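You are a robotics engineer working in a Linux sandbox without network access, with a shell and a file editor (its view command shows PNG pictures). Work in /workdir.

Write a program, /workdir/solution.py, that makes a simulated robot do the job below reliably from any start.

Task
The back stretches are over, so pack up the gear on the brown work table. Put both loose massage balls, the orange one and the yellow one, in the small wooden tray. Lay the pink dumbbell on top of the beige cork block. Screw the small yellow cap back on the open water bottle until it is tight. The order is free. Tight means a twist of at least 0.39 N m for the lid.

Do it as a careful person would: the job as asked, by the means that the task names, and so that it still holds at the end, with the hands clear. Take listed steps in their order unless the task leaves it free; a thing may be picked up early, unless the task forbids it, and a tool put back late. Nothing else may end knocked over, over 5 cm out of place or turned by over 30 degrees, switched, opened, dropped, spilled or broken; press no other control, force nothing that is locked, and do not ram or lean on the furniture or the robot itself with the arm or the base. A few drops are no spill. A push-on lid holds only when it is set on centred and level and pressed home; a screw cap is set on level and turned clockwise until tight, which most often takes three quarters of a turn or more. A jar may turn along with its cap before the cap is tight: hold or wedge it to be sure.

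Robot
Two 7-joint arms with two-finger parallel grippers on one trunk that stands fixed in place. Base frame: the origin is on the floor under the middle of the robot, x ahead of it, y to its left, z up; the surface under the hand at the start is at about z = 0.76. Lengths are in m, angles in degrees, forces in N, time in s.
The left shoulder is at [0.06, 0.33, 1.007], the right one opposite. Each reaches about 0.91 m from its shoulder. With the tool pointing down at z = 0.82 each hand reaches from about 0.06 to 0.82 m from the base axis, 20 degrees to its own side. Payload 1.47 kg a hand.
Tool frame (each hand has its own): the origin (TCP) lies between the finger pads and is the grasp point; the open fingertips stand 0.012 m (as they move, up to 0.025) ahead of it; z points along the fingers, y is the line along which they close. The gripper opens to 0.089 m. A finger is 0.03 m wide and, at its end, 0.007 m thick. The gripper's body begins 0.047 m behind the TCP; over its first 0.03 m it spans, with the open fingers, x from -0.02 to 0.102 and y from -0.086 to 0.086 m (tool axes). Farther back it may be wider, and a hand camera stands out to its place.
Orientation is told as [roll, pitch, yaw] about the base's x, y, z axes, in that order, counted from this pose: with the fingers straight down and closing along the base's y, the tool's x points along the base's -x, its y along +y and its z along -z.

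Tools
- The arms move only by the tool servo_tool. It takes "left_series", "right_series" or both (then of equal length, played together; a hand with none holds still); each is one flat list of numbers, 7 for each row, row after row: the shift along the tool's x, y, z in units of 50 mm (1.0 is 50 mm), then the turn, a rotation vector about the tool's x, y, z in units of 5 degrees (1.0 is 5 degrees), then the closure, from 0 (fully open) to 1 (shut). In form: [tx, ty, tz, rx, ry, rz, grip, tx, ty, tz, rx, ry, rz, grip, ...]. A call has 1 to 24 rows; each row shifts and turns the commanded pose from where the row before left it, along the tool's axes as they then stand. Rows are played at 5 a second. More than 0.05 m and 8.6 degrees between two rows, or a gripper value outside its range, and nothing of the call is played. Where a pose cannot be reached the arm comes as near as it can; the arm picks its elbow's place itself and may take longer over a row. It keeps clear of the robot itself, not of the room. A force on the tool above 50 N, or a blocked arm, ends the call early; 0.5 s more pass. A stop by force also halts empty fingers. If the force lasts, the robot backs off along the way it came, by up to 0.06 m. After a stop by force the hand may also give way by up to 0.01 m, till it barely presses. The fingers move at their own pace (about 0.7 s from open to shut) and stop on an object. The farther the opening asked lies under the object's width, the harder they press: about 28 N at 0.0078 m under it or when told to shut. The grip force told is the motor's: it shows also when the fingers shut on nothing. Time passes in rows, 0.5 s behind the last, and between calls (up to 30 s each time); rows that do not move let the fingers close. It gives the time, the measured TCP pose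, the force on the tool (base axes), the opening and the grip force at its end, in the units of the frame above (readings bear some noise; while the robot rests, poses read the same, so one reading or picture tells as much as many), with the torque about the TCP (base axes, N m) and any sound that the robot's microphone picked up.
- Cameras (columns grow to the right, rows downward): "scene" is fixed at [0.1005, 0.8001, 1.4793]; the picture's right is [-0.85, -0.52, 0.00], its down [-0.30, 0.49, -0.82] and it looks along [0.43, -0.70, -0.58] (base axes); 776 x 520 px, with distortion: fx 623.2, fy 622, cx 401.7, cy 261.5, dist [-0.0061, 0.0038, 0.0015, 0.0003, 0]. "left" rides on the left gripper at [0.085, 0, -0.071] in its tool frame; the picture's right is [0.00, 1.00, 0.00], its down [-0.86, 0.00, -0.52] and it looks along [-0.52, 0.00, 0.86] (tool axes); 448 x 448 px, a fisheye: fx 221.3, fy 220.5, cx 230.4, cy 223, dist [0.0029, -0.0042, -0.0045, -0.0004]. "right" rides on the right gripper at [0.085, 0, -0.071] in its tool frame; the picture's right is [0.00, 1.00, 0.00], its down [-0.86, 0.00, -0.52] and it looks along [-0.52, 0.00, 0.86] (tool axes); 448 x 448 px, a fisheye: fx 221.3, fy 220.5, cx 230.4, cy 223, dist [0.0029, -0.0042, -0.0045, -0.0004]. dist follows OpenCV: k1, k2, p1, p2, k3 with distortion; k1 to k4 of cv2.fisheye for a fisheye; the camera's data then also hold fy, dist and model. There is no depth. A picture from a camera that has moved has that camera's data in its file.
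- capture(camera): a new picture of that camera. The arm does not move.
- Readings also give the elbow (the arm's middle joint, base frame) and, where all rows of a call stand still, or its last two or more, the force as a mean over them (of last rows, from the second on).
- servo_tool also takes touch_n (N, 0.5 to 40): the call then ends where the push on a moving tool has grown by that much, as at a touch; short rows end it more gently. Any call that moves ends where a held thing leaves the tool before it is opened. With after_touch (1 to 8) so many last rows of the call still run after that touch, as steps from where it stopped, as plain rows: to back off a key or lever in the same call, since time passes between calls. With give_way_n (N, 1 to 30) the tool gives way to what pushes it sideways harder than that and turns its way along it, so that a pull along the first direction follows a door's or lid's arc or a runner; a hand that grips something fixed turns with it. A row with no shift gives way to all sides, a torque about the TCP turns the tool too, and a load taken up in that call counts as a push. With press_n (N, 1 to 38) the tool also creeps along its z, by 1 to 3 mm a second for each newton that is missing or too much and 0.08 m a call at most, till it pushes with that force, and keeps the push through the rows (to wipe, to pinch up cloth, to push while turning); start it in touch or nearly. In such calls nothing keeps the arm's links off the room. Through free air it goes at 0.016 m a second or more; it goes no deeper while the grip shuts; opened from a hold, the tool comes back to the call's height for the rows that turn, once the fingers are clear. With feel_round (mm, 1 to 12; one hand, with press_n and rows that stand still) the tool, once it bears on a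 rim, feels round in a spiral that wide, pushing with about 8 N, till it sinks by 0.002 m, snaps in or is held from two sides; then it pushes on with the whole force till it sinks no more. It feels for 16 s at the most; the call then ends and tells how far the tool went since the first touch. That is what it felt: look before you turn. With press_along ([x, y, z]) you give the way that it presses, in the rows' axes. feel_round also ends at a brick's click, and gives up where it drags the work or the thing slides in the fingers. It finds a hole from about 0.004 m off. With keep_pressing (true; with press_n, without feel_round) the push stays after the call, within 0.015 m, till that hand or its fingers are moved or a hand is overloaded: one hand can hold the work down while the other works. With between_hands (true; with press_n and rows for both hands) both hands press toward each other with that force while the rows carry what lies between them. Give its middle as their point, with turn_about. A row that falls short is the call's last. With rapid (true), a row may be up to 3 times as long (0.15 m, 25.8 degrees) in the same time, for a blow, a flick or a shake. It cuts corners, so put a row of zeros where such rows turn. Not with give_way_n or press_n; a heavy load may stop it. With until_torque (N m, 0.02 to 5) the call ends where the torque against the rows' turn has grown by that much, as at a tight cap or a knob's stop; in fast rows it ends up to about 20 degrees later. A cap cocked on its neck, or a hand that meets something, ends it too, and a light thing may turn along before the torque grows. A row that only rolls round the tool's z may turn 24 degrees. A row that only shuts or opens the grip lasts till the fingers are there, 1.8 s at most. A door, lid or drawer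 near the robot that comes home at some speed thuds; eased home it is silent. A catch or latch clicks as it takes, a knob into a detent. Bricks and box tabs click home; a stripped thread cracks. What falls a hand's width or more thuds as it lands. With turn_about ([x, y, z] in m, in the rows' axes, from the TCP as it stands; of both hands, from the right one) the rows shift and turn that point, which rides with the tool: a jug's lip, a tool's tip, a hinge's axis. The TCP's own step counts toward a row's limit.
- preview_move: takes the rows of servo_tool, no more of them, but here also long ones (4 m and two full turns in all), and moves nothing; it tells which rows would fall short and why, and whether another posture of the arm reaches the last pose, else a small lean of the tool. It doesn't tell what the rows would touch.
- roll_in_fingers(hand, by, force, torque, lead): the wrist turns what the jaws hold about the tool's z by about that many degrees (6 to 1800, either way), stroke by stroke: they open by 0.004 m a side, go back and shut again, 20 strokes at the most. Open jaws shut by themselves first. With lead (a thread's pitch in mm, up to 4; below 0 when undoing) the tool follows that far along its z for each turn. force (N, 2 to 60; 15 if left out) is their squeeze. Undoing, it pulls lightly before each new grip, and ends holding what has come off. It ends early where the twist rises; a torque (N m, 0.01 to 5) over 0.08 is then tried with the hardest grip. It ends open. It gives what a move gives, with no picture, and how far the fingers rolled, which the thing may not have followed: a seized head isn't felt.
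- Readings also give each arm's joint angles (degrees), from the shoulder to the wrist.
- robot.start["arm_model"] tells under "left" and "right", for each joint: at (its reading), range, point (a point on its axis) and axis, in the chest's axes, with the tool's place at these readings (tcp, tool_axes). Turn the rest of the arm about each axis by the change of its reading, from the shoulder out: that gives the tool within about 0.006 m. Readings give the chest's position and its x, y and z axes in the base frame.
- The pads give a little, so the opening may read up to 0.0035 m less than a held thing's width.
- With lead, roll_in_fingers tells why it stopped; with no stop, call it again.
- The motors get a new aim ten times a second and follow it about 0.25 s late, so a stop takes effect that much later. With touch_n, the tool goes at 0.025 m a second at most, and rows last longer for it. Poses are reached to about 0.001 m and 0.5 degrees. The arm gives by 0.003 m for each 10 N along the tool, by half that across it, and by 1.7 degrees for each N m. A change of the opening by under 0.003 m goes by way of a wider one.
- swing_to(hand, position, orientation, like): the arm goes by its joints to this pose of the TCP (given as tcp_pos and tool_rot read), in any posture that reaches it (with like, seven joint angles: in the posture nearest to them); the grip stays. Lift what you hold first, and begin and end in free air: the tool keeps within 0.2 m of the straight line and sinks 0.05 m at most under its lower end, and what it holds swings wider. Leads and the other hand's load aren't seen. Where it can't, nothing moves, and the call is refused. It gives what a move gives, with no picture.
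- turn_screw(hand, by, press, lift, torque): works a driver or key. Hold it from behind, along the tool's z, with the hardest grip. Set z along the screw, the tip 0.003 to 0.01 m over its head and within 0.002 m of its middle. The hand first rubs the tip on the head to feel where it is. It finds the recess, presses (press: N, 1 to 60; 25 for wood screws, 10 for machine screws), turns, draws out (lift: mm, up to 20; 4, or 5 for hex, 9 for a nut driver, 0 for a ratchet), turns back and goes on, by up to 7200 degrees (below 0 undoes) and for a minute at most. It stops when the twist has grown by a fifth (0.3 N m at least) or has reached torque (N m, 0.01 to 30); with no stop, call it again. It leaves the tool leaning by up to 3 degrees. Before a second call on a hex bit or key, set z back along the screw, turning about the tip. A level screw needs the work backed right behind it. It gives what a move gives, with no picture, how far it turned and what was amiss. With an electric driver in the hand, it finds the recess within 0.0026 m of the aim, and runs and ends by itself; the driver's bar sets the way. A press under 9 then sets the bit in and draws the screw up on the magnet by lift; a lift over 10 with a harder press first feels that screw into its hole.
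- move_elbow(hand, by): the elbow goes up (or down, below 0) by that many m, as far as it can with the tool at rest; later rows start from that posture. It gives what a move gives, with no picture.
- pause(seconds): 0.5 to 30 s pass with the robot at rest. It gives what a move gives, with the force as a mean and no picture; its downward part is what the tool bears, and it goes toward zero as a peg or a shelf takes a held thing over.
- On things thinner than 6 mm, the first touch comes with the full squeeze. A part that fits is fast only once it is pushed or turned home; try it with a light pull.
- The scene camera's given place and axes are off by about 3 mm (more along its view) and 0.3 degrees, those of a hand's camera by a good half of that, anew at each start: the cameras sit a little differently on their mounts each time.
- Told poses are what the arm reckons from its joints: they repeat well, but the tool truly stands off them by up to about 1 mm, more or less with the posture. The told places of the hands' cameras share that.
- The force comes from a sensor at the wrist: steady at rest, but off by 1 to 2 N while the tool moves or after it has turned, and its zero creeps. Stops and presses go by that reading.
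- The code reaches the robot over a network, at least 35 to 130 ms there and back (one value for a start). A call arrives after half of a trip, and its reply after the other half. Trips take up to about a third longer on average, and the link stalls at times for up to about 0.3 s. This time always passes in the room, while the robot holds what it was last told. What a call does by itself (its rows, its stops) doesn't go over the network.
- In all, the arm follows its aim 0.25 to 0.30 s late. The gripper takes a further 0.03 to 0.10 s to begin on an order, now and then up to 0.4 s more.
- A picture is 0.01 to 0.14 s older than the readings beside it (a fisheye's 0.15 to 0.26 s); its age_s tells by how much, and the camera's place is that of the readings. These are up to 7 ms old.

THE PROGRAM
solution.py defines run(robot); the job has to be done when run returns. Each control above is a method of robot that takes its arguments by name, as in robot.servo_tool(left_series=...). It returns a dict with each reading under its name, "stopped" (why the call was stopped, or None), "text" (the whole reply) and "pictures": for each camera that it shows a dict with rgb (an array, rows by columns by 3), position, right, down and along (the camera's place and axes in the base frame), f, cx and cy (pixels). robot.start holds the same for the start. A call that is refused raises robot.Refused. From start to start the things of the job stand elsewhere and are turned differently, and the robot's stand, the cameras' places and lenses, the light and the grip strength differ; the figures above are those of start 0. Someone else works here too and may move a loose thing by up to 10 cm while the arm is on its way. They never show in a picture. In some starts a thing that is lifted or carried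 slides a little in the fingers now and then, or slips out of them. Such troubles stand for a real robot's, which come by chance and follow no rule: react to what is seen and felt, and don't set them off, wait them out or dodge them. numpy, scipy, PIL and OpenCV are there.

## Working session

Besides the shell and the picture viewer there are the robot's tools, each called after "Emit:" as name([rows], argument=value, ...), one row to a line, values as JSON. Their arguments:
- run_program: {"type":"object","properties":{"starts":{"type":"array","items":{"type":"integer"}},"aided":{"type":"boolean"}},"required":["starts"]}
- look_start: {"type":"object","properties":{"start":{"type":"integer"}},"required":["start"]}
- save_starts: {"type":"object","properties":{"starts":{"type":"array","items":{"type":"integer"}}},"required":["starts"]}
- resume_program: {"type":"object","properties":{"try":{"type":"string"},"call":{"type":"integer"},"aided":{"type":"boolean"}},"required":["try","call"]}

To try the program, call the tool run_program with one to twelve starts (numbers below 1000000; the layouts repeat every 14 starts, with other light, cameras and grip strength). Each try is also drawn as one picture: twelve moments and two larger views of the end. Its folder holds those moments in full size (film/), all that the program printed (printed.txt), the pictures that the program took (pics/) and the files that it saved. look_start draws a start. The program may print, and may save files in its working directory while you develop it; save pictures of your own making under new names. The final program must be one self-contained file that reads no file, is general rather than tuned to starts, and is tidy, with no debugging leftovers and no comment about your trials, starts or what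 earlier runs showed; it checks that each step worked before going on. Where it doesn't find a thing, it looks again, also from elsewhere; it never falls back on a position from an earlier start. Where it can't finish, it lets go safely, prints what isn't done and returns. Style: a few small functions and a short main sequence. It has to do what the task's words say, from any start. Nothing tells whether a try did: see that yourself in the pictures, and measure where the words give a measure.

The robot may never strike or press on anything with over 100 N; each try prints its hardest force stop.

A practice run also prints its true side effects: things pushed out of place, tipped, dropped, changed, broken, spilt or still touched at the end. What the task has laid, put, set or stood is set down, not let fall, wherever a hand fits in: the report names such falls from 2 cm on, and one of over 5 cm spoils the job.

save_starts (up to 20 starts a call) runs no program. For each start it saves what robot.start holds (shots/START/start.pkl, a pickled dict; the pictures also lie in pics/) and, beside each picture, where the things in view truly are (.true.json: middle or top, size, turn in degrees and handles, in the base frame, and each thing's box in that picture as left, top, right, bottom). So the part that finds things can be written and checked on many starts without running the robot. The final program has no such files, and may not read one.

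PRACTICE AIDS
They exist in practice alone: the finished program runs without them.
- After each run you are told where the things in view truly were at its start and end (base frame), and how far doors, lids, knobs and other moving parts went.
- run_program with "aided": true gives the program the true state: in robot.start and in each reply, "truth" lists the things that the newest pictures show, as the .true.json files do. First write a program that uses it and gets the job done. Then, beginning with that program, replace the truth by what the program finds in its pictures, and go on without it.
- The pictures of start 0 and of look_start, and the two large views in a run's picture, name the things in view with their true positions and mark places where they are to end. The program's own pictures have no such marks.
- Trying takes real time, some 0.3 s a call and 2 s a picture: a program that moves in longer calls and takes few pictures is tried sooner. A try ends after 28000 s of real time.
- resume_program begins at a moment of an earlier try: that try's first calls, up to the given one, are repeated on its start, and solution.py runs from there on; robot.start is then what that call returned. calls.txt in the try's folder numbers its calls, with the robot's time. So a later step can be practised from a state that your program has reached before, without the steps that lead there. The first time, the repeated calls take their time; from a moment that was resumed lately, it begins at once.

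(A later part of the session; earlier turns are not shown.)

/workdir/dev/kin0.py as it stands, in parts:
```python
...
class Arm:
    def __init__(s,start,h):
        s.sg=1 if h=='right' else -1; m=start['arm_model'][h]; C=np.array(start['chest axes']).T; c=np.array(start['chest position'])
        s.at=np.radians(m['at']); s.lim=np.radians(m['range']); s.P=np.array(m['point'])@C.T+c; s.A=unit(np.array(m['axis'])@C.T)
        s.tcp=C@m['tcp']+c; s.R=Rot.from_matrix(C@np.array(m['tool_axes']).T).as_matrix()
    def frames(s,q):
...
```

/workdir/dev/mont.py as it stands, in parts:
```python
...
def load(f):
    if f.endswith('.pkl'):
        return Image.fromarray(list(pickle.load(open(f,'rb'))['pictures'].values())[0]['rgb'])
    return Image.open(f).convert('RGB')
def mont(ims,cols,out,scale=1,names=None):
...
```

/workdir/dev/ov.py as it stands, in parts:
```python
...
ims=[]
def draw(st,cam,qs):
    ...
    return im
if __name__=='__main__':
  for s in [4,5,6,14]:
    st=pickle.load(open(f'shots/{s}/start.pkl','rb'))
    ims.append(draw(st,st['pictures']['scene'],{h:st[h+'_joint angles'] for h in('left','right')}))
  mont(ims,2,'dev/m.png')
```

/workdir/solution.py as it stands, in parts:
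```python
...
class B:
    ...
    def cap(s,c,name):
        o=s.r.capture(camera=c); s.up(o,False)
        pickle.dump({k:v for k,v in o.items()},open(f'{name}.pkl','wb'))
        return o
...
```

View /workdir/dev/m.png

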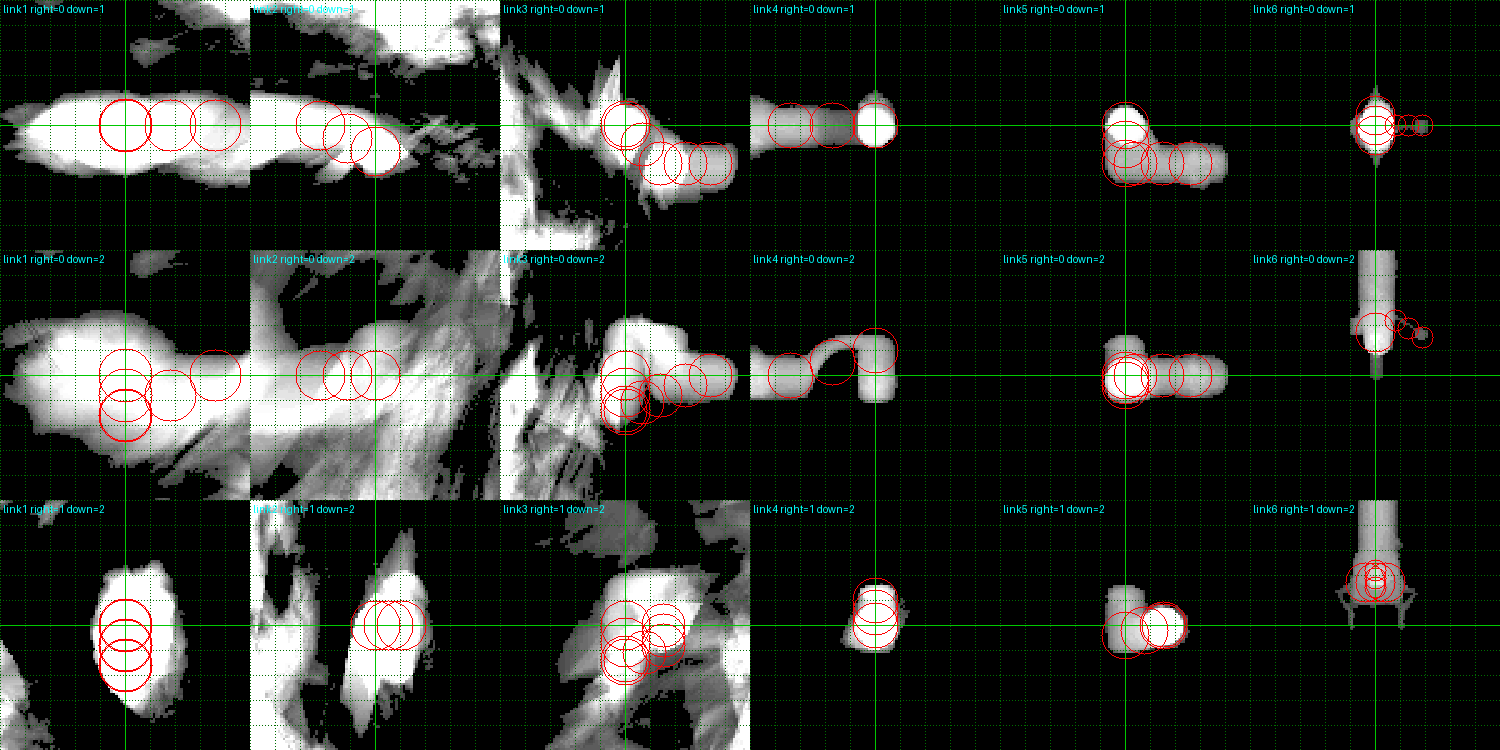

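```bash
cd /workdir; python3 - <<'E'
import re
s=open('dev/ov.py').read()
i=s.index('caps=');j=s.index('cols=')
s=s[:i]+'''caps=[(0,(-.26,0,0),(0,0,0),.055),(1,(0,0,0),(0,0,.08),.055),(1,(.07,0,.07),(.16,0,0),.052),
(2,(-.11,0,0),(0,.0525,0),.052),(3,(0,0,0),(0,0,-.075),.046),(3,(.02,0,-.075),(.085,.0775,-.065),.046),(3,(.085,.0775,-.03),(.17,.0775,0),.047),
(4,(-.17,0,0),(0,0,-.04),.045),(5,(0,0,.018),(0.0,.076,0),.047),(5,(0.02,.076,0),(.13,.076,0),.043),
(6,(0,-.02,-.085),(0,.02,-.085),.04),(6,(.04,0,-.115),(.092,0,-.082),.022)]
'''+s[j:]
i=s.index("if __name__")
s=s[:i]+'''if __name__=='__main__':
  for s,k in [(4,3),(4,12),(14,7),(14,16)]:
    _,st=pickle.load(open(f'runs/003_start{s}/log.pkl','rb')); o=pickle.load(open(f'runs/003_start{s}/c{k}.pkl','rb'))
    ims.append(draw(st,o['pictures']['scene'],{h:o[h+'_joint angles'] for h in('left','right')}))
  mont(ims,2,'dev/m.png')
'''
open('dev/ov.py','w').write(s)
E
python3 dev/ov.py
```

```text
(no output)
```

View /workdir/dev/m.png

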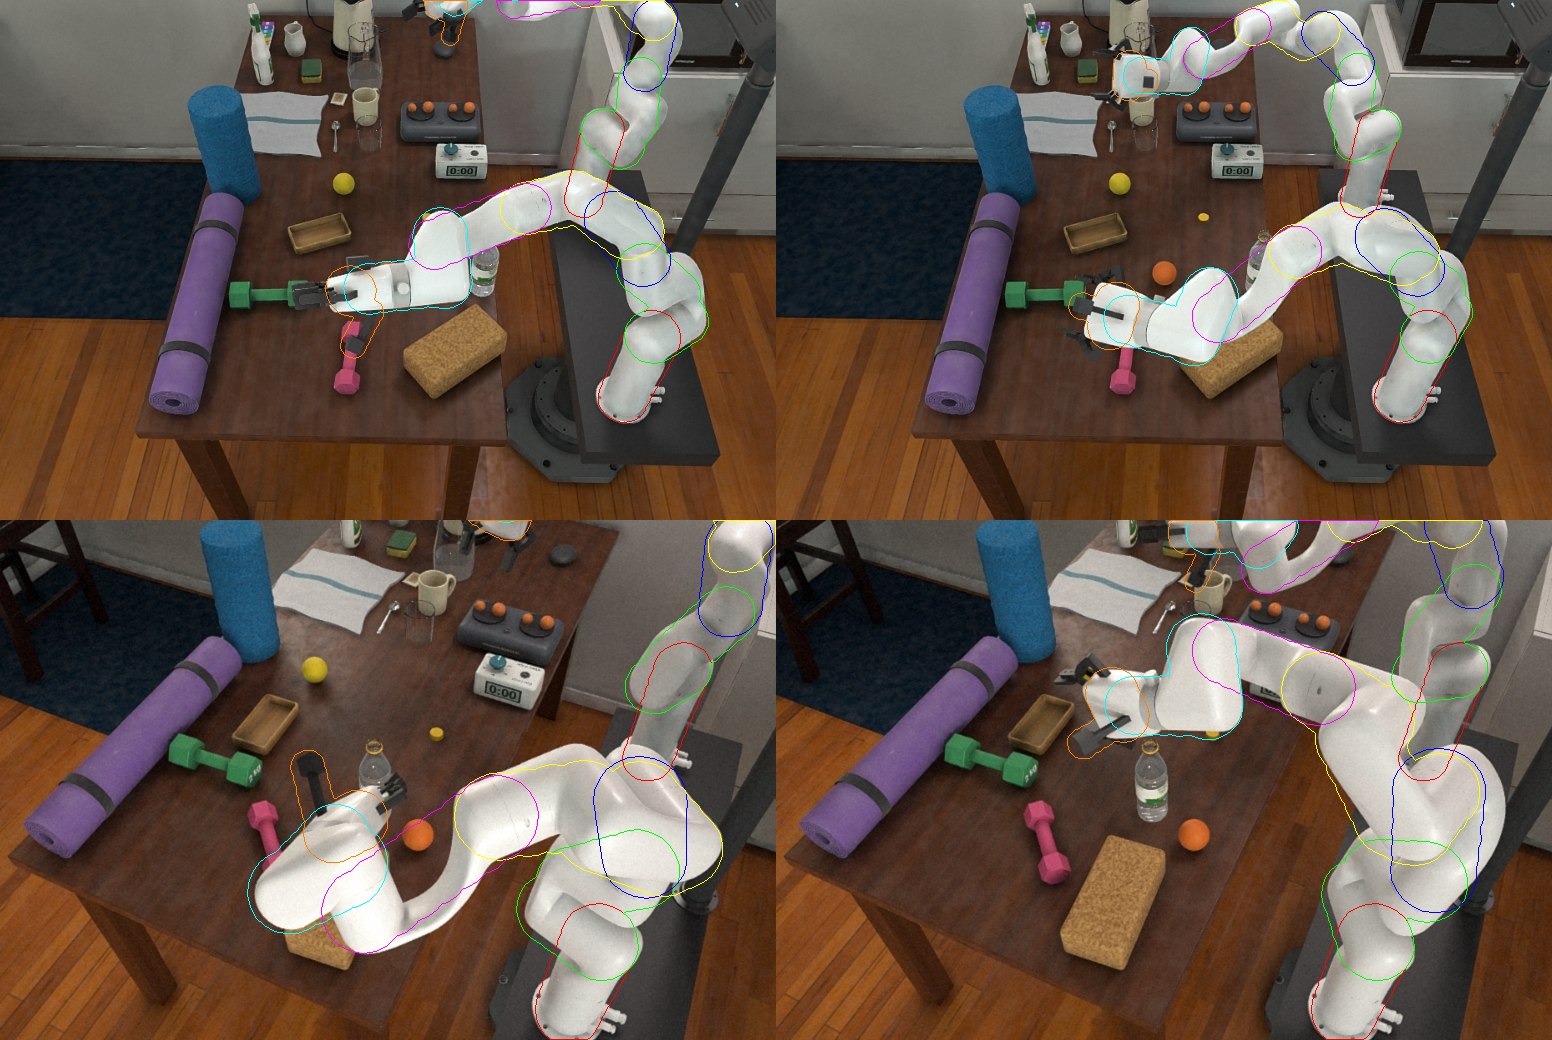

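```bash
cd /workdir; mkdir -p src; cat > src/10_head.py <<'E'
"""Packs up the gear: balls into the tray, cap onto the bottle, dumbbell onto the cork block.

A thing's place is (x, y, height of its foot, turn). Lengths are in m and angles in radians.
"""
from itertools import product

import cv2
import numpy as np
from scipy import ndimage, optimize
from scipy.spatial.distance import cdist
from scipy.spatial.transform import Rotation

HANDS = ("left", "right")
OTHER = {"left": "right", "right": "left"}
BALLS = ("orange ball", "yellow ball")
UP = np.array([0.0, 0.0, 1.0])
FINGERS_DOWN = np.diag([-1.0, 1.0, -1.0])
DEG = np.pi / 180
TABLE = 0.76
WIDE = 0.089

BALL_R = 0.0315
TRAY, TRAY_FLOOR = (0.16, 0.09, 0.028), 0.006
BLOCK = (0.228, 0.12, 0.076)
HANDLE_R, HANDLE_Z = 0.014, 0.025
CAP_R, CAP_H = 0.016, 0.013
BOTTLE_R, BOTTLE_H = 0.032, 0.213

# Rounded boxes in each thing's own frame: middle, half sizes, rounding.
SOLIDS = {
    **{ball: [((0, 0, BALL_R), (0, 0, 0), BALL_R)] for ball in BALLS},
    "tray": [((0, 0, TRAY[2] / 2), np.divide(TRAY, 2), 0)],
    "block": [((0, 0, BLOCK[2] / 2), np.divide(BLOCK, 2), 0)],
    "dumbbell": [((x, 0, HANDLE_Z), (0.01, 0.019, 0.015), 0.01) for x in (-0.068, 0.068)]
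    + [((0, 0, HANDLE_Z), (0.05, 0, 0), HANDLE_R)],
    "cap": [((0, 0, 0), (0, 0, 0), CAP_R)],
    "bottle": [((0, 0, 0.075), (0, 0, 0.075), BOTTLE_R), ((0, 0, 0.18), (0, 0, 0.02), 0.018)],
}

# Capsules round the arm in each link's own frame: link, one end, the other end, radius.
LINKS = [
    (1, (0, 0, 0), (0, 0, 0.08), 0.06), (1, (0.07, 0, 0.07), (0.16, 0, 0), 0.06),
    (2, (-0.08, 0, 0), (0, 0.052, 0), 0.062), (3, (0, 0, -0.075), (0.085, 0.078, -0.065), 0.058),
    (3, (0.09, 0.078, -0.01), (0.17, 0.078, 0), 0.057), (4, (-0.11, 0, -0.03), (0, 0, -0.04), 0.053),
    (5, (0, 0, 0.018), (0, 0.076, 0), 0.055), (5, (0.04, 0.076, 0), (0.1, 0.076, 0), 0.05),
    (6, (0, -0.015, -0.112), (0, 0.015, -0.112), 0.042), (6, (0, -0.03, -0.075), (0, 0.03, -0.075), 0.033),
    (6, (-0.035, -0.01, -0.1), (-0.035, 0.01, -0.1), 0.025), (6, (0.055, 0, -0.108), (0.089, 0, -0.081), 0.023),
]


class Trouble(Exception):
    """A step did not go as planned."""


# ---------------------------------------------------------------- geometry

def unit(v):
    return v / np.linalg.norm(v, axis=-1, keepdims=True)


def turn(vector):
    return Rotation.from_rotvec(vector).as_matrix()


def turn_between(a, b):
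    return Rotation.from_matrix(b @ np.swapaxes(a, -1, -2)).as_rotvec()


def aim(heading, tilt, spin):
    """Tool axes with the fingers tilted from straight down toward heading; camera on top at spin 0."""
    return turn(heading * UP) @ turn([0, -tilt, 0]) @ np.diag([1.0, -1.0, -1.0]) @ turn(spin * UP)


def placed(points, place):
    return np.asarray(points) @ turn(place[3] * UP).T + place[:3]


def apart(a, b):
    return np.linalg.norm(a[:2] - b[:2])


def fingertip(opening):
    """How far the fingertips stand ahead of the TCP; they swing on links."""
    return np.sqrt(0.055 ** 2 - (opening / 2 - 0.009) ** 2) - 0.03


def distance_to(name, place, points):
    local = (points - place[:3]) @ turn(place[3] * UP)
    gaps = [np.linalg.norm(np.maximum(abs(local - middle) - half, 0), axis=-1) - rounding
            for middle, half, rounding in SOLIDS[name]]
    return np.min(gaps, axis=0)


class Arm:
    """One arm's kinematics and shape. Joint angles come in batches, one posture to a row."""

    def __init__(self, start, hand):
        model, chest, axes = start["arm_model"][hand], start["chest position"], np.array(start["chest axes"])
        self.side = 1 if hand == "right" else -1
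        self.zero = np.radians(model["at"])
        self.low, self.high = (np.radians(model["range"]) + [8 * DEG, -8 * DEG]).T
        self.low[3], self.high[5] = 34 * DEG, 125 * DEG  # no straight elbow, no folded wrist
        self.points, self.axes = model["point"] @ axes + chest, unit(model["axis"] @ axes)
        self.tcp = model["tcp"] @ axes + chest
        self.tool_axes = Rotation.from_matrix((model["tool_axes"] @ axes).T).as_matrix()
        self.shoulder = self.points[0]
        frames = self.link_frames()
        self.hull = np.array([[link, *(frames[link][0] + p @ frames[link][1]), radius]
                              for link, a, b, radius in LINKS for p in np.linspace(a, b, 3)])

    def link_frames(self):
        shoulder, _, upper, elbow, wrist, _, flange = self.points

        def frame(origin, along, toward, joint):
            return origin, np.array([along, unit(toward - (toward @ along) * along), self.side * self.axes[joint]])

        arm, forearm = unit(upper - shoulder), self.axes[4] * np.sign(self.axes[4] @ (wrist - elbow))
        return {1: frame(shoulder, arm, elbow - upper, 1), 2: frame(upper, arm, elbow - upper, 3),
                3: frame(elbow, forearm, wrist - elbow, 3), 4: frame(wrist, forearm, wrist - elbow, 5),
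                5: frame(wrist, self.tool_axes[:, 2], flange - wrist, 5), 6: (self.tcp, self.tool_axes.T)}

    def bearing(self, point):
        return np.arctan2(point[..., 1] - self.shoulder[1], point[..., 0] - self.shoulder[0])

    def links(self, q):
        """Each link's turn and shift away from the model's posture."""
        turns = turn(((q - self.zero)[..., None] * self.axes).reshape(-1, 3)).reshape(-1, 7, 3, 3)
        shifts = self.points - np.einsum("nlij,lj->nli", turns, self.points)
        for i in range(1, 7):
            shifts[:, i] = shifts[:, i - 1] + np.einsum("nij,nj->ni", turns[:, i - 1], shifts[:, i])
            turns[:, i] = turns[:, i - 1] @ turns[:, i]
        return turns, shifts

    def tool(self, q):
        turns, shifts = self.links(q)
        return turns[:, 6] @ self.tcp + shifts[:, 6], turns[:, 6] @ self.tool_axes

    def solve(self, q, position, axes, rounds=4, ease=np.ones(7)):
        """Goes from q to the tool poses by least joint motion, as the servo does; tells which got there."""
        for _ in range(rounds):
            turns, shifts = self.links(q)
            tcp = turns[:, 6] @ self.tcp + shifts[:, 6]
            error = np.hstack([position - tcp, 0.3 * turn_between(turns[:, 6] @ self.tool_axes, axes)])
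            hinges = np.einsum("nlij,lj->nli", turns, self.axes)
            levers = tcp[:, None] - np.einsum("nlij,lj->nli", turns, self.points) - shifts
            jacobian = np.concatenate([np.cross(hinges, levers), 0.3 * hinges], axis=2)
            eased = jacobian * np.asarray(ease)[:, None]
            step = (eased @ np.linalg.solve(jacobian.mT @ eased + 1e-5 * np.eye(6), error[..., None]))[..., 0]
            q = q + step / np.maximum(1, abs(step).max(axis=1, keepdims=True) / 0.4)
        return q, (np.linalg.norm(error, axis=1) < 5e-4) & ((q > self.low) & (q < self.high)).all(axis=1)

    def posture(self, position, axes, swivel=0.0, wrist=0.0):
        """Elbow-up postures for the tool poses."""
        q = np.tile([0, 0.3, swivel, 1.9, wrist, 1.0, 0], (len(position), 1))
        q[:, 0] = self.side * self.bearing(position) - swivel
        q, _ = self.solve(q, position, axes, 25, (1, 1, 0.02, 1, 1, 1, 20))
        q[:, 4::2] = (q[:, 4::2] + np.pi) % (2 * np.pi) - np.pi
        return self.solve(q, position, axes)

    def spheres(self, q, opening, load=()):
        """Middles and radii of spheres round the arm, its fingers and a load (x, y, z, radius in tool axes)."""
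        finger = [(-0.009, 0.004, 0.006, 0.006), (0.009, 0.004, 0.006, 0.006), (-0.007, 0.008, 0.025, 0.009),
                  (0.007, 0.008, 0.025, 0.009), (0, 0.014, 0.046, 0.015), (0, 0.026, 0.072, 0.018)]
        hand = np.array([(x, side * (opening / 2 + out), fingertip(opening) - back, radius)
                         for x, out, back, radius in finger for side in (-1, 1)] + list(load))
        hull = np.vstack([self.hull, np.c_[[6] * len(hand), self.tcp + hand[:, :3] @ self.tool_axes.T, hand[:, 3]]])
        turns, shifts = self.links(q)
        link = hull[:, 0].astype(int)
        return np.einsum("nsij,sj->nsi", turns[:, link], hull[:, 1:4]) + shifts[:, link], hull[:, 4]


E
cat > src/30_rig.py <<'E'
# ---------------------------------------------------------------- the robot and what it knows

class Rig:
    """The robot's newest readings, the places of the things and the plain moves."""

    def __init__(self, robot):
        self.robot, self.readings = robot, dict(robot.start)
        self.arms = {hand: Arm(robot.start, hand) for hand in HANDS}
        self.closure = dict.fromkeys(HANDS, 0.0)
        self.load = dict.fromkeys(HANDS, ())
        self.things, self.clutter = {}, None

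    def call(self, control, **arguments):
        try:
            reply = getattr(self.robot, control)(**arguments)
        except self.robot.Refused as refusal:
            raise Trouble(f"{control} was refused: {refusal}") from refusal
        self.readings.update(reply)
        return reply

    def picture(self, camera):
        return self.call("capture", camera=camera)["pictures"][camera]

    def pose(self, hand):
        angles = Rotation.from_euler("xyz", self.readings[f"{hand}_tool_rot"], degrees=True)
        return np.array(self.readings[f"{hand}_tcp_pos"]), angles.as_matrix() @ FINGERS_DOWN

    def joints(self, hand):
        return np.radians([self.readings[f"{hand}_joint angles"]])

    def opening(self, hand):
        return self.readings[f"{hand}_grip_width"]

    def play(self, hand, steps, **options):
        """Plays steps (shift and turn in tool axes); tells why they were stopped, if they were."""
        rows = np.c_[np.divide(steps, [0.05] * 3 + [5 * DEG] * 3), [self.closure[hand]] * len(steps)]
        for first in range(0, len(rows), 24):
            reply = self.call("servo_tool", **{f"{hand}_series": rows[first:first + 24].ravel().tolist()}, **options)
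            if reply["stopped"]:
                return reply["stopped"]
        return None

    def grip(self, hand, opening):
        self.closure[hand] = 1 - min(opening / WIDE, 1)
        self.play(hand, np.zeros((2, 6)))
        return self.opening(hand)

    def feel(self, hand, *poses, pace=0.03, **options):
        """Goes in straight lines through the poses; tells why it was stopped, if it was."""
        (position, axes), steps = self.pose(hand), []
        for goal, goal_axes in poses:
            shift, twist = goal - position, turn_between(axes, goal_axes)
            count = int(max(np.linalg.norm(shift) / pace, np.linalg.norm(twist) / (7 * DEG))) + 1
            for i in range(count):
                now = turn(twist * i / count) @ axes
                steps.append(np.r_[shift @ now, twist @ now] / count)
            position, axes = goal, goal_axes
        return self.play(hand, steps, **options)

    def move(self, hand, *poses, **options):
        stopped = self.feel(hand, *poses, **options)
        if stopped or np.linalg.norm(self.pose(hand)[0] - poses[-1][0]) > 0.008:
            raise Trouble(f"the {hand} hand did not arrive: {stopped or 'it fell short'}")

    def body(self, hand):
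        middles, radii = self.arms[hand].spheres(self.joints(hand), self.opening(hand), self.load[hand])
        return middles[0], radii

    def clearance(self, hand, q, opening, load=(), without=(), other=None):
        """The least gap between each posture and the table, the things, the clutter and the other arm."""
        middles, radii = self.arms[hand].spheres(q, opening, load)
        others, other_radii = other or self.body(OTHER[hand])
        gaps = [(cdist(middles.reshape(-1, 3), others) - other_radii).min(axis=1).reshape(middles.shape[:2])]
        gaps += [distance_to(name, place, middles) for name, place in self.things.items() if name not in without]
        if self.clutter is not None:
            gaps.append(ndimage.map_coordinates(self.clutter, ((middles - GRID[0, 0, 0]) / CELL).T,
                                                order=1, mode="nearest").T)
        above_table = (middles[..., 2] - radii > TABLE).all(axis=1)
        return np.where(above_table, (np.min(gaps, axis=0) - radii).min(axis=1), -1.0)


# ---------------------------------------------------------------- planning

def crowding(gap):
    """The cost of passing things closely; endless where they are touched."""
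    return np.where(gap > 0, 3 * np.maximum(1 - gap / 0.025, 0) ** 2, np.inf)


def strain(arm, q):
    """The cost of postures near the joints' ends."""
    return (np.maximum(1 - np.minimum(q - arm.low, arm.high - q) / 0.4, 0) ** 2).sum(axis=1)


def trace(rig, hand, q, position, axes, steps, opening, **setting):
    """Foresees straight moves from postures q: the postures at the end and the least gaps on the way."""
    arm = rig.arms[hand]
    q = np.broadcast_to(q, (len(position), 7))
    start, start_axes = arm.tool(q)
    twist, gap = turn_between(start_axes, axes), np.full(len(q), np.inf)
    for part in np.arange(1, steps + 1) / steps:
        q, reached = arm.solve(q, start + part * (position - start), turn(part * twist) @ start_axes)
        gap = np.minimum(gap, np.where(reached, rig.clearance(hand, q, opening, **setting), -1))
    return q, gap


def raised(arm, q, by):
    """Postures higher up and a little nearer the shoulder."""
    position, axes = arm.tool(q)
    inward = unit((arm.shoulder - position) * [1, 1, 0]) * (apart(arm.shoulder, position[0]) > 0.55)
    for part in np.linspace(0.2, 1, 5):
        q, reached = arm.solve(q, position + part * by * (UP + 0.4 * inward), axes)
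    return [q] if reached[0] else []


def swing(rig, hand, goal):
    """Takes an empty hand to a posture, by way of higher ones where the direct way is not clear."""
    arm, start = rig.arms[hand], rig.joints(hand)
    if abs(goal - start).max() < 0.03:
        return
    ends = rig.clearance(hand, np.vstack([start, goal]), rig.opening(hand)).min()

    def cost(way):
        legs = [np.linspace(a[0], b[0], 30) for a, b in zip([start] + way, way)]
        gap = rig.clearance(hand, np.vstack(legs), rig.opening(hand)).min()
        sags = [min(z[0], z[-1]) - z.min() for z in (arm.tool(leg)[0][:, 2] for leg in legs)]
        return crowding(gap - min(ends - 0.004, 0)) + 0.2 * len(way) + 5 * (max(sags) > 0.04)

    firsts = [[]] + [raised(arm, start, by) for by in (0.08, 0.16, 0.26)]
    lasts = [[]] + [raised(arm, goal, by) for by in (0.08, 0.16, 0.26)]
    way = min((a + b + c + [goal] for a, b, c in product(firsts, ([], [rest_posture(arm)]), lasts)), key=cost)
    if np.isinf(cost(way)):
        raise Trouble(f"there is no clear way for the {hand} arm")
    for q in way:
        (position,), (axes,) = arm.tool(q)
        angles = Rotation.from_matrix(axes @ FINGERS_DOWN).as_euler("xyz", degrees=True)
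        reply = rig.call("swing_to", hand=hand, position=position.tolist(), orientation=angles.tolist(),
                         like=np.degrees(q[0]).tolist())
        if reply["stopped"]:
            raise Trouble(f"the {hand} arm was stopped: {reply['stopped']}")


def rest_posture(arm):
    position = arm.shoulder + [0.3, -0.08 * arm.side, 0.15]
    return arm.posture(position[None], aim(arm.bearing(position), 0.1, 0)[None])[0]


def rest(rig, hand):
    swing(rig, hand, rest_posture(rig.arms[hand]))


def way_out(axes):
    """The direction in which a hand leaves a thing: between straight up and straight back."""
    return unit(UP - axes[..., 2])


def rank_poses(rig, hand, poses, opening, back, **setting):
    """Sorts (position, axes, cost) by how well the hand gets in and out; adds the postures there and outside."""
    arm = rig.arms[hand]
    position, axes, cost = map(np.array, zip(*poses))
    q, reached = arm.posture(position, axes)
    position, axes, cost, q = position[reached], axes[reached], cost[reached], q[reached]
    if not reached.any():
        return []
    outside, gap = trace(rig, hand, q, position + back * way_out(axes), axes, 4, opening, **setting)
    gap = np.minimum(gap, rig.clearance(hand, q, opening, **setting))
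    cost = cost + crowding(gap) + np.maximum(strain(arm, q), strain(arm, outside))
    return [Choice(cost[i], hand, position[i], axes[i], q[[i]], outside[[i]])
            for i in np.argsort(cost) if np.isfinite(cost[i])]


def plan_carry(rig, name, q, goals, opening, load):
    """The lowest clear route from posture q to just above one of the goals: its cost, its poses and that goal."""
    hand = goals[0].hand
    (start,), (start_axes,) = rig.arms[hand].tool(q)
    routes = []
    for goal, rise, aside in product(goals, (0, 0.05, 0.12, 0.2), (0, -0.1, 0.1, -0.2, 0.2)):
        lifted, end = start + LIFT * UP, goal.position + LIFT * UP
        level = max(lifted[2], end[2]) + rise
        across = unit(np.cross(end - start + [1e-6, 0, 0], UP))
        corners = [lifted + rise * way_out(start_axes), np.r_[((start + end) / 2 + aside * across)[:2], level],
                   end + rise * way_out(goal.axes), end]
        halfway = turn(turn_between(start_axes, goal.axes) / 2) @ start_axes
        poses = [(lifted, start_axes), *zip(corners, (start_axes, halfway, goal.axes, goal.axes))]
        routes.append((goal.cost + 8 * rise + 2 * abs(aside), poses, goal))
    gap, worst = np.inf, 0
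    for leg, steps in enumerate((1, 4, 12, 12, 4)):
        position, axes = map(np.array, zip(*(poses[leg] for _, poses, _ in routes)))
        q, leg_gap = trace(rig, hand, q, position, axes, steps, opening, load=load, without=[name])
        gap, worst = np.minimum(gap, leg_gap), np.maximum(worst, strain(rig.arms[hand], q))
    costs = [cost for cost, _, _ in routes] + crowding(gap) + worst
    return (costs.min(), *routes[costs.argmin()][1:])


E
python3 - <<'E'
s=open('/workdir/src/10_head.py').read()
s=s.replace("from itertools import product","from collections import namedtuple\nfrom itertools import product")
s=s.replace("WIDE = 0.089\n","WIDE = 0.089\nLIFT = 0.045\n")
s=s.replace("\n\nclass Trouble","\nChoice = namedtuple(\"Choice\", \"cost hand position axes posture outside\")\n\n\nclass Trouble")
open('/workdir/src/10_head.py','w').write(s)
E
cat > dev/truthlib.py <<'E'
def truth_things(lst, old=None):
    out={}
    balls=[t for t in lst if t['name']=='massage ball']
    for t in lst:
        n={'wooden tray':'tray','cork block':'block','dumbbell':'dumbbell','water bottle':'bottle','lid':'cap'}.get(t['name'])
        if n: out[n]=np.array([*t['centre'][:2],t['foot_top_z'][0],np.radians(t['yaw']+(90 if n=='dumbbell' else 0))])
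    if len(balls)==2:
        for n,t in zip(BALLS,balls): out[n]=np.array([*t['centre'][:2],t['centre'][2]-BALL_R,0])
    return out
def brief(o,hand=None):
    drop=('chest','left_elbow','right_elbow','right joints','left joints','stops so')+((OTHER[hand],) if hand else ())
    return ' | '.join(x.replace(f'{hand}_','') for x in o['text'].split('\n') if not x.startswith(drop))
E
cat > dev/exp_cap.py <<'E'
def plan_hold(rig, hand, top):
    arm,bottle=rig.arms[hand],rig.things['bottle']
    poses=[(bottle[:3]+h*UP-0.005*aim(arm.bearing(bottle)+a*DEG,t*DEG,0)[:,2],aim(arm.bearing(bottle)+a*DEG,t*DEG,0),(a,t,h)) for a in range(-90,91,15) for t in (88,80) for h in (0.1,0.12)]
    P,A,C=map(np.array,zip(*poses)); best=[]
    for sw,wr in product((-0.7,0,0.7),(-2.4,-1.4,0,1.4,2.4)):
        q,ok=arm.posture(P,A,sw,wr)
        g=rig.clearance(hand,q,WIDE,without=['bottle'],other=top)
        out,g2=trace(rig,hand,q,P-0.075*A[:,:,2],A,4,WIDE,without=['bottle'],other=top)
        c=np.where(ok,crowding(np.minimum(g,g2))+strain(arm,q)+strain(arm,out),np.inf)
        best+=[(c[i],P[i],A[i],q[[i]],out[[i]],C[i],min(g[i],g2[i])) for i in range(len(c)) if np.isfinite(c[i])]
    return sorted(best,key=lambda b:b[0])
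def top_body(rig,hand):
    arm,bottle=rig.arms[hand],rig.things['bottle']
    p=bottle[:3]+(BOTTLE_H+0.012)*UP
    q,ok=arm.posture(np.tile(p,(12,1)),np.array([aim(0,0,s*30*DEG) for s in range(12)]))
    m,r=arm.spheres(q,0.042); return (m.reshape(-1,3),np.tile(r,12)),ok.sum()
E
cat src/10_head.py src/30_rig.py dev/truthlib.py dev/exp_cap.py - > dev/t.py <<'E'
import pickle,json,time
np.set_printoptions(suppress=True,linewidth=200,precision=2)
class Fake: pass
for s in range(14):
    f=Fake(); f.start=pickle.load(open(f'shots/{s}/start.pkl','rb')); rig=Rig(f)
    rig.things=truth_things(json.load(open(f'shots/{s}/pics/000_scene.true.json'))['things'])
    for b in BALLS: rig.things.pop(b)
    for h in HANDS:
        t=time.time(); top,ok=top_body(rig,OTHER[h]); b=plan_hold(rig,h,top)
        print(s,h,ok,len(b),*( [round(b[0][0],2),b[0][5],np.degrees(b[0][3][0]).round(),round(b[0][6],3)] if b else []),round(time.time()-t,1))
E
python3 dev/t.py
```

```text
0 left 11 297 0.0 [75.  88.   0.1] [ 85.  54. -39. 103. -57.  74. 140.] 0.029 1.5
0 right 11 434 0.0 [75.  88.   0.1] [  15.   59.    3.   76.   81.   93. -136.] 0.03 1.5
1 left 11 302 0.07 [60.   88.    0.12] [120.  48. -49. 117. -71.  59. 147.] 0.022 1.5
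1 right 11 313 0.0 [-90.   88.    0.1] [101.  47. -39. 115. -43.  85. 144.] 0.03 1.5
2 left 11 341 0.05 [-90.    88.     0.12] [  -1.   63.   41.   82.   42.   87. -127.] 0.022 1.5
2 right 11 303 0.0 [-90.   88.    0.1] [102.  46. -40. 117. -42.  85. 144.] 0.03 1.5
3 left 11 386 0.0 [75.  88.   0.1] [ 78.  60. -39.  91. -55.  74. 134.] 0.029 1.5
3 right 11 312 0.0 [45.  88.   0.1] [  51.   53.  -39.  105.  132.   94. -140.] 0.029 1.5
4 left 11 253 0.0 [90.  88.   0.1] [109.  50. -39. 109. -43.  85. 141.] 0.029 1.5
4 right 12 390 0.0 [90.  88.   0.1] [ -15.   54.   40.  103.   42.   85. -138.] 0.029 1.6
5 left 12 356 0.0 [90.  88.   0.1] [102.  53. -39. 104. -43.  85. 139.] 0.029 1.6
5 right 11 399 0.0 [-90.   88.    0.1] [103.  57. -39.  96. -43.  86. 135.] 0.029 1.6
6 left 11 301 0.0 [-45.   88.    0.1] [  74.   53.  -39.  103.  132.   93. -139.] 0.029 1.6
6 right 0 179 0.04 [90.  88.   0.1] [ -64.   41.   40.  126.   40.   86. -148.] 0.029 1.6
7 left 11 279 0.0 [75.  88.   0.1] [ 88.  52. -39. 105. -57.  74. 141.] 0.029 1.6
7 right 11 447 0.0 [75.  88.   0.1] [  15.   56.    3.   82.   80.   93. -138.] 0.028 1.6
8 left 12 317 0.0 [90.  88.   0.1] [105.  53. -39. 105. -43.  85. 139.] 0.029 1.6
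8 right 11 402 0.0 [-90.   88.    0.1] [105.  55. -39. 100. -43.  86. 137.] 0.029 1.6
9 left 11 393 0.03 [45.  88.   0.1] [  36.   47.   39.  115. -129.   96.  145.] 0.029 1.5
9 right 11 343 0.0 [90.  88.   0.1] [ -43.   49.   39.  113.   42.   85. -142.] 0.029 1.5
10 left 11 211 0.0 [45.  88.   0.1] [  39.   77.   40.   58. -141.   79.  121.] 0.03 1.6
10 right 0 239 0.0 [45.   80.    0.12] [ -66.   81.   63.  100. -138.  -28.   46.] 0.037 1.6
11 left 11 146 0.0 [30.  88.   0.1] [  48.   72.   22.   56. -140.   56.  131.] 0.029 1.5
11 right 0 213 0.0 [60.   80.    0.12] [  87.  -73. -105.  128.   25.   28. -118.] 0.071 1.5
12 left 11 427 0.0 [60.  88.   0.1] [105.  54. -40. 103. -72.  61. 145.] 0.026 1.5
12 right 11 354 0.0 [-90.   88.    0.1] [ 90.  51. -39. 109. -43.  85. 141.] 0.03 1.5
13 left 12 415 0.0 [-45.   88.    0.1] [  59.   51.  -30.  102.  128.   88. -141.] 0.029 1.5
13 right 0 298 0.0 [60.  88.   0.1] [  89.  -74. -110.  141.   31.   35. -133.] 0.03 1.4
```

```bash
cd /workdir; cat > dev/dbg.py <<'E'
import pickle
np.set_printoptions(suppress=True,linewidth=200,precision=4)
_call=Rig.call
def call(self,control,**k):
    o=_call(self,control,**k); self.n=getattr(self,'n',0)+1
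    if control=='capture': pickle.dump({**self.readings},open(f'p{self.n:03d}.pkl','wb')); print(self.n,'capture',k['camera'])
    else:
        hand=k.get('hand') or ('left' if 'left_series' in k else 'right' if 'right_series' in k else None)
        print(self.n,control,hand,{a:b for a,b in k.items() if np.isscalar(b) and a!='hand'},brief(o,hand))
    return o
Rig.call=call
E
cat src/10_head.py src/30_rig.py dev/truthlib.py dev/exp_cap.py dev/dbg.py - > solution.py <<'E'
def run(robot):
    rig=Rig(robot); rig.things=truth_things(robot.start['truth'])
    for h in HANDS: rest(rig,h)
    h='right'; arm=rig.arms[h]; cap=rig.things['cap']; bottle=rig.things['bottle']
    p=cap[:3]+(fingertip(0.032)+0.002)*UP
    c=rank_poses(rig,h,[(p,aim(arm.bearing(cap),0,s*15*DEG),abs(s)*.02) for s in range(-10,11)],0.05,0.06,without=['cap'])[0]
    rig.grip(h,0.05); swing(rig,h,c.outside); rig.picture(h)
    rig.feel(h,(c.position-0.008*UP,c.axes),touch_n=3); rig.picture(h)
    rig.move(h,(c.position,c.axes)); rig.grip(h,0); rig.picture(h)
    rig.move(h,(c.position+0.05*UP,c.axes)); rig.picture(h)
    top=bottle[:3]+(BOTTLE_H+0.028+0.03)*UP; A=aim(arm.bearing(bottle),0,0)
    rig.move(h,(np.r_[c.position[:2],top[2]],c.axes),(top,A)); rig.picture(h)
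    b=plan_hold(rig,'left',top_body(rig,h)[0])[0]
    swing(rig,'left',b[4]); rig.picture('left')
    rig.move('left',(b[1],b[2]),pace=0.015); rig.picture('left'); rig.grip('left',0.07); rig.grip('left',0); rig.picture('left'); rig.picture(h); rig.picture('scene')
    rig.move(h,(top-0.02*UP,A)); rig.picture(h); rig.picture('left')
    rig.feel(h,(top-0.05*UP,A),touch_n=3); rig.picture(h); rig.picture('left')
    rig.play(h,np.zeros((5,6)),press_n=6);rig.picture('left')
    for i in range(3):
        rig.call('roll_in_fingers',hand=h,by=360,force=20,torque=0.5,lead=3); rig.picture('left')
    rig.picture(h); rig.picture('scene')
E
```

```text
(no output)
```

Emit:
run_program(starts=[0], aided=true)

```text
start 0: the program crashed; ended at 24 s after 14 calls; force stops 0; side effects: water bottle/cap is still touched; picture: runs/004_start0/film.png
truly, at the start (base frame, m): massage ball middle [0.437, 0.127, 0.791], turned 27.0 degrees; wooden tray middle [0.89, -0.028, 0.774], turned -89.0 degrees; massage ball middle [0.869, -0.224, 0.791], turned 93.0 degrees; dumbbell middle [0.701, 0.261, 0.785], turned 45.0 degrees; cork block middle [0.508, 0.328, 0.798], turned 95.0 degrees; water bottle middle [0.55, 0.086, 0.866], turned -107.0 degrees; lid middle [0.52, -0.17, 0.766], turned -90.0 degrees; timer dial middle [0.453, -0.378, 0.843], turned to 0.0 degrees (shut 0.0, open 240.0); timer start button middle [0.383, -0.378, 0.83], slid to -0.0 (shut 0.0, open 0.002); hold timer middle [0.42, -0.38, 0.795], turned -180.0 degrees
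truly, at the end (base frame, m): massage ball middle [0.437, 0.127, 0.791], turned 27.0 degrees; wooden tray middle [0.89, -0.028, 0.774], turned -89.0 degrees; massage ball middle [0.869, -0.224, 0.791], turned 93.0 degrees; dumbbell middle [0.701, 0.261, 0.785], turned 45.0 degrees; cork block middle [0.508, 0.328, 0.798], turned 95.0 degrees; water bottle middle [0.55, 0.086, 0.866], turned -107.0 degrees; lid middle [0.55, 0.085, 1.012], turned -68.0 degrees; dumbbell middle [0.92, 0.13, 0.792], turned -87.0 degrees
truly, parts that move: timer dial turns from 0 (shut) to 240 (open) degrees: 0 at the start, 0 to 0 on the way, 0 at the end; timer start button slides from 0 (shut) to 2 (open) mm: -0 at the start, -0 to -0 on the way, -0 at the end; right massage head turns from 0 (shut) to 360 (open) degrees: 0 at the start, 0 to 0 on the way, 0 at the end; massager power button slides from 0 (shut) to 2 (open) mm: -0 at the start, -0 to -0 on the way, -0 at the end; left massage head turns from 0 (shut) to 360 (open) degrees: -0 at the start, -0 to -0 on the way, -0 at the end
rip_width: 0.05 | finger_force: 0.1 | joint angles: [-14.3, -34.1, -0.3, 117.6, -0.4, 90.9, 0.4]
4 swing_to right {} time: 11.8 | tcp_pos: [0.5193, -0.1708, 0.8464] | tool_rot: [0.0, 0.0, -160.7] | ft_force: [1.9, -6.9, 3.3] | wrist_torque: [0.99, 0.32, 0.02] | grip_width: 0.05 | finger_force: 0.0 | joint angles: [18.7, 12.4, 0.4, 122.8, -0.1, 44.8, -0.1]
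5 capture right
6 servo_tool right {'touch_n': 3} time: 15.3 | tcp_pos: [0.5203, -0.1705, 0.7835] | tool_rot: [0.0, 0.0, -160.7] | ft_force: [0.0, 0.1, 0.4] | wrist_torque: [-0.01, -0.01, 0.01] | grip_width: 0.05 | finger_force: 0.1 | joint angles: [18.6, 20.0, 0.5, 124.5, -0.3, 35.5, 0.0] | stopped in row 3 (right hand): the force on the tool changed by as much as was asked; the commanded pose now lies on the row's line, as far along as the tool got
7 capture right
8 servo_tool right {} time: 17.0 | tcp_pos: [0.5209, -0.1689, 0.7864] | tool_rot: [-0.1, -0.1, -160.7] | ft_force: [0.1, 0.1, 0.0] | wrist_torque: [-0.02, 0.01, 0.0] | grip_width: 0.05 | finger_force: 0.1 | joint angles: [18.7, 19.8, 0.6, 124.3, -0.3, 36.0, 0.2]
9 servo_tool right {} time: 18.2 | tcp_pos: [0.5209, -0.1689, 0.7864] | tool_rot: [-0.1, -0.1, -161.2] | ft_force: [0.0, 0.0, 0.0] | mean force: [0.09, 0.0, 0.0] | wrist_torque: [0.0, 0.01, 0.01] | grip_width: 0.0311 | finger_force: 28.2 | joint angles: [18.7, 19.8, 0.5, 124.3, -0.2, 36.0, 0.6]
10 capture right
11 servo_tool right {} time: 19.3 | tcp_pos: [0.5187, -0.1699, 0.8359] | tool_rot: [0.0, -0.1, -160.7] | ft_force: [0.1, 0.0, -0.3] | wrist_torque: [-0.01, 0.02, 0.0] | grip_width: 0.0311 | finger_force: 27.6 | joint angles: [18.5, 13.5, 0.8, 123.3, -0.2, 43.3, 0.1]
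12 capture right
13 servo_tool right {} time: 23.4 | tcp_pos: [0.55, 0.0864, 1.0314] | tool_rot: [0.0, 0.2, -139.6] | ft_force: [0.0, 0.2, -0.5] | wrist_torque: [-0.05, -0.02, 0.02] | grip_width: 0.0311 | finger_force: 27.9 | joint angles: [34.7, 38.7, 10.9, 52.3, -6.8, 89.4, 2.9]
14 capture right
Traceback (most recent call last):
  File "solution.py", line 421, in run
    swing(rig,'left',b[4]); rig.picture('left')
    ~~~~~^^^^^^^^^^^^^^^^^
  File "solution.py", line 307, in swing
    raise Trouble(f"there is no clear way for the {hand} arm")
<run_path>.Trouble: there is no clear way for the left arm
```

```bash
cd /workdir; python3 - <<'E'
s=open('src/30_rig.py').read()
i=s.index('def raised');j=s.index('def rest_posture')
s=s[:i]+'''def raised(arm, q):
    """Postures above this one, each higher and a little nearer the shoulder than the last."""
    (position,), axes = arm.tool(q)
    inward = unit((arm.shoulder - position) * [1, 1, 0]) * (apart(arm.shoulder, position) > 0.55)
    for rise in (0.07, 0.14, 0.21, 0.28):
        q, reached = arm.solve(q, position + rise * (UP + 0.4 * inward), axes, 8)
        if reached[0]:
            yield q


def plan_swing(rig, hand, start, goal):
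    """Postures that lead clear of everything from start to goal, found on a small roadmap."""
    arm, opening, load = rig.arms[hand], rig.opening(hand), rig.load[hand]
    nodes = np.vstack([start, goal, rest_posture(arm), *raised(arm, start), *raised(arm, goal)])
    allowance = max(0.003 - rig.clearance(hand, start, opening, load)[0], 0)
    for _ in range(4):
        a, b = np.triu_indices(len(nodes), 1)
        ways = np.linspace(nodes[a], nodes[b], 32, axis=1)
        gaps = rig.clearance(hand, ways.reshape(-1, 7), opening, load).reshape(len(a), -1)
        cost = np.zeros((len(nodes),) * 2)
        cost[a, b] = (0.5 + 0.3 * abs(nodes[a] - nodes[b]).max(axis=1) + crowding(gaps.min(axis=1) + allowance * (a == 0))
                      + 20 * np.maximum(0.04 - gaps[:, 6:-6].min(axis=1), 0))
        total, onward = dijkstra(cost, directed=False, indices=1, return_predecessors=True)
        if np.isfinite(total[0]):
            route = [0]
            while route[-1] != 1:
                route.append(onward[route[-1]])
            return nodes[route]
        pairs = nodes[rig.random.integers(len(nodes), size=(2, 200))]
        fresh = pairs[0] + rig.random.random((200, 7)) * (pairs[1] - pairs[0]) + rig.random.normal(0, 0.2, (200, 7))
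        fresh = np.clip(fresh, arm.low, arm.high)
        nodes = np.vstack([nodes, fresh[rig.clearance(hand, fresh, opening, load) > 0.05][:10]])
    raise Trouble(f"there is no clear way for the {hand} arm")


def swing(rig, hand, goal):
    """Takes the arm by its joints to a posture."""
    arm = rig.arms[hand]
    if abs(goal - rig.joints(hand)).max() < 0.01:
        return
    for a, b in pairwise(plan_swing(rig, hand, rig.joints(hand), goal)):
        postures = np.linspace(a, b, int(abs(b - a)[:6].max() / (80 * DEG)) + 2)[1:]
        for q, position, axes in zip(postures, *arm.tool(postures)):
            angles = Rotation.from_matrix(axes @ FINGERS_DOWN).as_euler("xyz", degrees=True)
            reply = rig.call("swing_to", hand=hand, position=position.tolist(), orientation=angles.tolist(),
                             like=np.degrees(q).tolist())
            if reply["stopped"]:
                raise Trouble(f"the {hand} arm was stopped: {reply['stopped']}")


'''+s[j:]
s=s.replace("        self.things, self.clutter = {}, None\n","        self.things, self.clutter = {}, None\n        self.random = np.random.default_rng(0)\n")
open('src/30_rig.py','w').write(s)
s=open('src/10_head.py').read()
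s=s.replace("import product","import pairwise, product").replace("from scipy.spatial.distance","from scipy.sparse.csgraph import dijkstra\nfrom scipy.spatial.distance")
open('src/10_head.py','w').write(s)
s=open('dev/exp_cap.py').read()
s=s.replace("+strain(arm,out),","+strain(arm,out)+0.05*abs(out-rig.joints(hand)).sum(1),")
open('dev/exp_cap.py','w').write(s)
s=open('solution.py').read()
open('dev/run1.py','w').write(s[s.index('def run(robot)'):])
E
cat src/10_head.py src/30_rig.py dev/truthlib.py dev/exp_cap.py dev/dbg.py dev/run1.py > solution.py; sed -i 's/^import pickle$/import pickle,sys; _f=open("log.txt","w",buffering=1); print=lambda *a:_f.write(" ".join(map(str,a))+"\\n")/' solution.py dev/dbg.py
```

```text
(no output)
```

Emit:
run_program(starts=[0], aided=true)

```text
start 0: the program crashed; ended at 22 s after 15 calls; force stops 0; side effects: water bottle/cap is still touched; picture: runs/005_start0/film.png
truly, at the start (base frame, m): massage ball middle [0.437, 0.127, 0.791], turned 27.0 degrees; wooden tray middle [0.89, -0.028, 0.774], turned -89.0 degrees; massage ball middle [0.869, -0.224, 0.791], turned 93.0 degrees; dumbbell middle [0.701, 0.261, 0.785], turned 45.0 degrees; cork block middle [0.508, 0.328, 0.798], turned 95.0 degrees; water bottle middle [0.55, 0.086, 0.866], turned -107.0 degrees; lid middle [0.52, -0.17, 0.766], turned -90.0 degrees; timer dial middle [0.453, -0.378, 0.843], turned to 0.0 degrees (shut 0.0, open 240.0); timer start button middle [0.383, -0.378, 0.83], slid to -0.0 (shut 0.0, open 0.002); hold timer middle [0.42, -0.38, 0.795], turned -180.0 degrees
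truly, at the end (base frame, m): massage ball middle [0.437, 0.127, 0.791], turned 27.0 degrees; wooden tray middle [0.89, -0.028, 0.774], turned -89.0 degrees; massage ball middle [0.869, -0.224, 0.791], turned 93.0 degrees; dumbbell middle [0.701, 0.261, 0.785], turned 45.0 degrees; cork block middle [0.508, 0.328, 0.798], turned 95.0 degrees; water bottle middle [0.55, 0.086, 0.866], turned -107.0 degrees; lid middle [0.552, 0.086, 1.009], turned -68.0 degrees; dumbbell middle [0.92, 0.13, 0.792], turned -87.0 degrees
truly, parts that move: timer dial turns from 0 (shut) to 240 (open) degrees: 0 at the start, 0 to 0 on the way, 0 at the end; timer start button slides from 0 (shut) to 2 (open) mm: -0 at the start, -0 to -0 on the way, -0 at the end; right massage head turns from 0 (shut) to 360 (open) degrees: 0 at the start, 0 to 0 on the way, 0 at the end; massager power button slides from 0 (shut) to 2 (open) mm: -0 at the start, -0 to -0 on the way, -0 at the end; left massage head turns from 0 (shut) to 360 (open) degrees: -0 at the start, -0 to -0 on the way, -0 at the end
Traceback (most recent call last):
  File "solution.py", line 437, in run
    swing(rig,'left',b[4]); rig.picture('left')
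    ~~~~~^^^^^^^^^^^^^^^^^
  File "solution.py", line 323, in swing
    for a, b in pairwise(plan_swing(rig, hand, rig.joints(hand), goal)):
                         ~~~~~~~~~~^^^^^^^^^^^^^^^^^^^^^^^^^^^^^^^^^^^
  File "solution.py", line 315, in plan_swing
    raise Trouble(f"there is no clear way for the {hand} arm")
<run_path>.Trouble: there is no clear way for the left arm
```

```bash
cd /workdir; d=$(ls -d runs/*|tail -1); echo $d; tail -n +14 $d/log.txt | cut -c1-520
```

```text
runs/005_start0
14 servo_tool right {} time: 22.4 | tcp_pos: [0.5511, 0.0861, 1.0297] | tool_rot: [0.0, -0.2, -139.7] | ft_force: [0.1, -0.2, -0.1] | wrist_torque: [0.04, 0.01, 0.0] | grip_width: 0.0311 | finger_force: 28.2 | joint angles: [34.5, 39.4, 11.2, 51.3, -7.0, 90.0, 3.0]
15 capture right
```

```bash
cd /workdir; cat src/10_head.py src/30_rig.py dev/truthlib.py dev/exp_cap.py - > dev/t.py <<'E'
import pickle,json,time
np.set_printoptions(suppress=True,linewidth=200,precision=3)
class Fake: pass
f=Fake(); f.start=pickle.load(open(f'shots/0/start.pkl','rb')); rig=Rig(f)
rig.things=truth_things(json.load(open(f'shots/0/pics/000_scene.true.json'))['things'])
rig.readings=pickle.load(open('runs/005_start0/p015.pkl','rb'))
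b=plan_hold(rig,'left',top_body(rig,'right')[0])[0]
print(b[5],b[6],np.degrees(b[4]),np.degrees(rig.joints('left')))
print(rig.clearance('left',np.linspace(rig.joints('left')[0],b[4][0],20),WIDE))
print([np.degrees(q) for q in raised(rig.arms['left'],b[4])])
print(rig.clearance('left',b[4],WIDE,other=top_body(rig,'right')[0]))
E
python3 dev/t.py
```

```text
[75.  88.   0.1] 0.029343195962470876 [[ 60.505  48.143   1.995  95.367 -73.02  101.459 145.824]] [[-14.5 -34.4  -0.3 117.8  -0.1  90.8   0. ]]
[ 0.243  0.226  0.207  0.189  0.153  0.114  0.075  0.039  0.006 -0.031 -0.061 -0.064 -0.046 -0.029 -0.025 -0.027 -0.031 -0.025  0.01   0.05 ]
[array([[ 60.724,  39.213,   2.005,  98.489, -73.749, 103.225, 140.171]]), array([[ 61.075,  31.563,   1.896,  99.324, -74.916, 105.164, 133.441]]), array([[ 61.521,  25.395,   1.686,  97.914, -76.606, 107.145, 125.835]]), array([[ 62.027,  20.918,   1.398,  94.241, -78.861, 109.018, 117.496]])]
[0.05]
```

```bash
cd /workdir; sed -i 's/+0.05\*abs(out-rig.joints(hand)).sum(1),/+0.05*abs(out-rig.joints(hand)).sum(1)+abs(C[:,0]-25*arm.side)*DEG,/' dev/exp_cap.py; cat src/10_head.py src/30_rig.py dev/truthlib.py dev/exp_cap.py dev/dbg.py dev/run1.py > solution.py
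```

```text
(no output)
```

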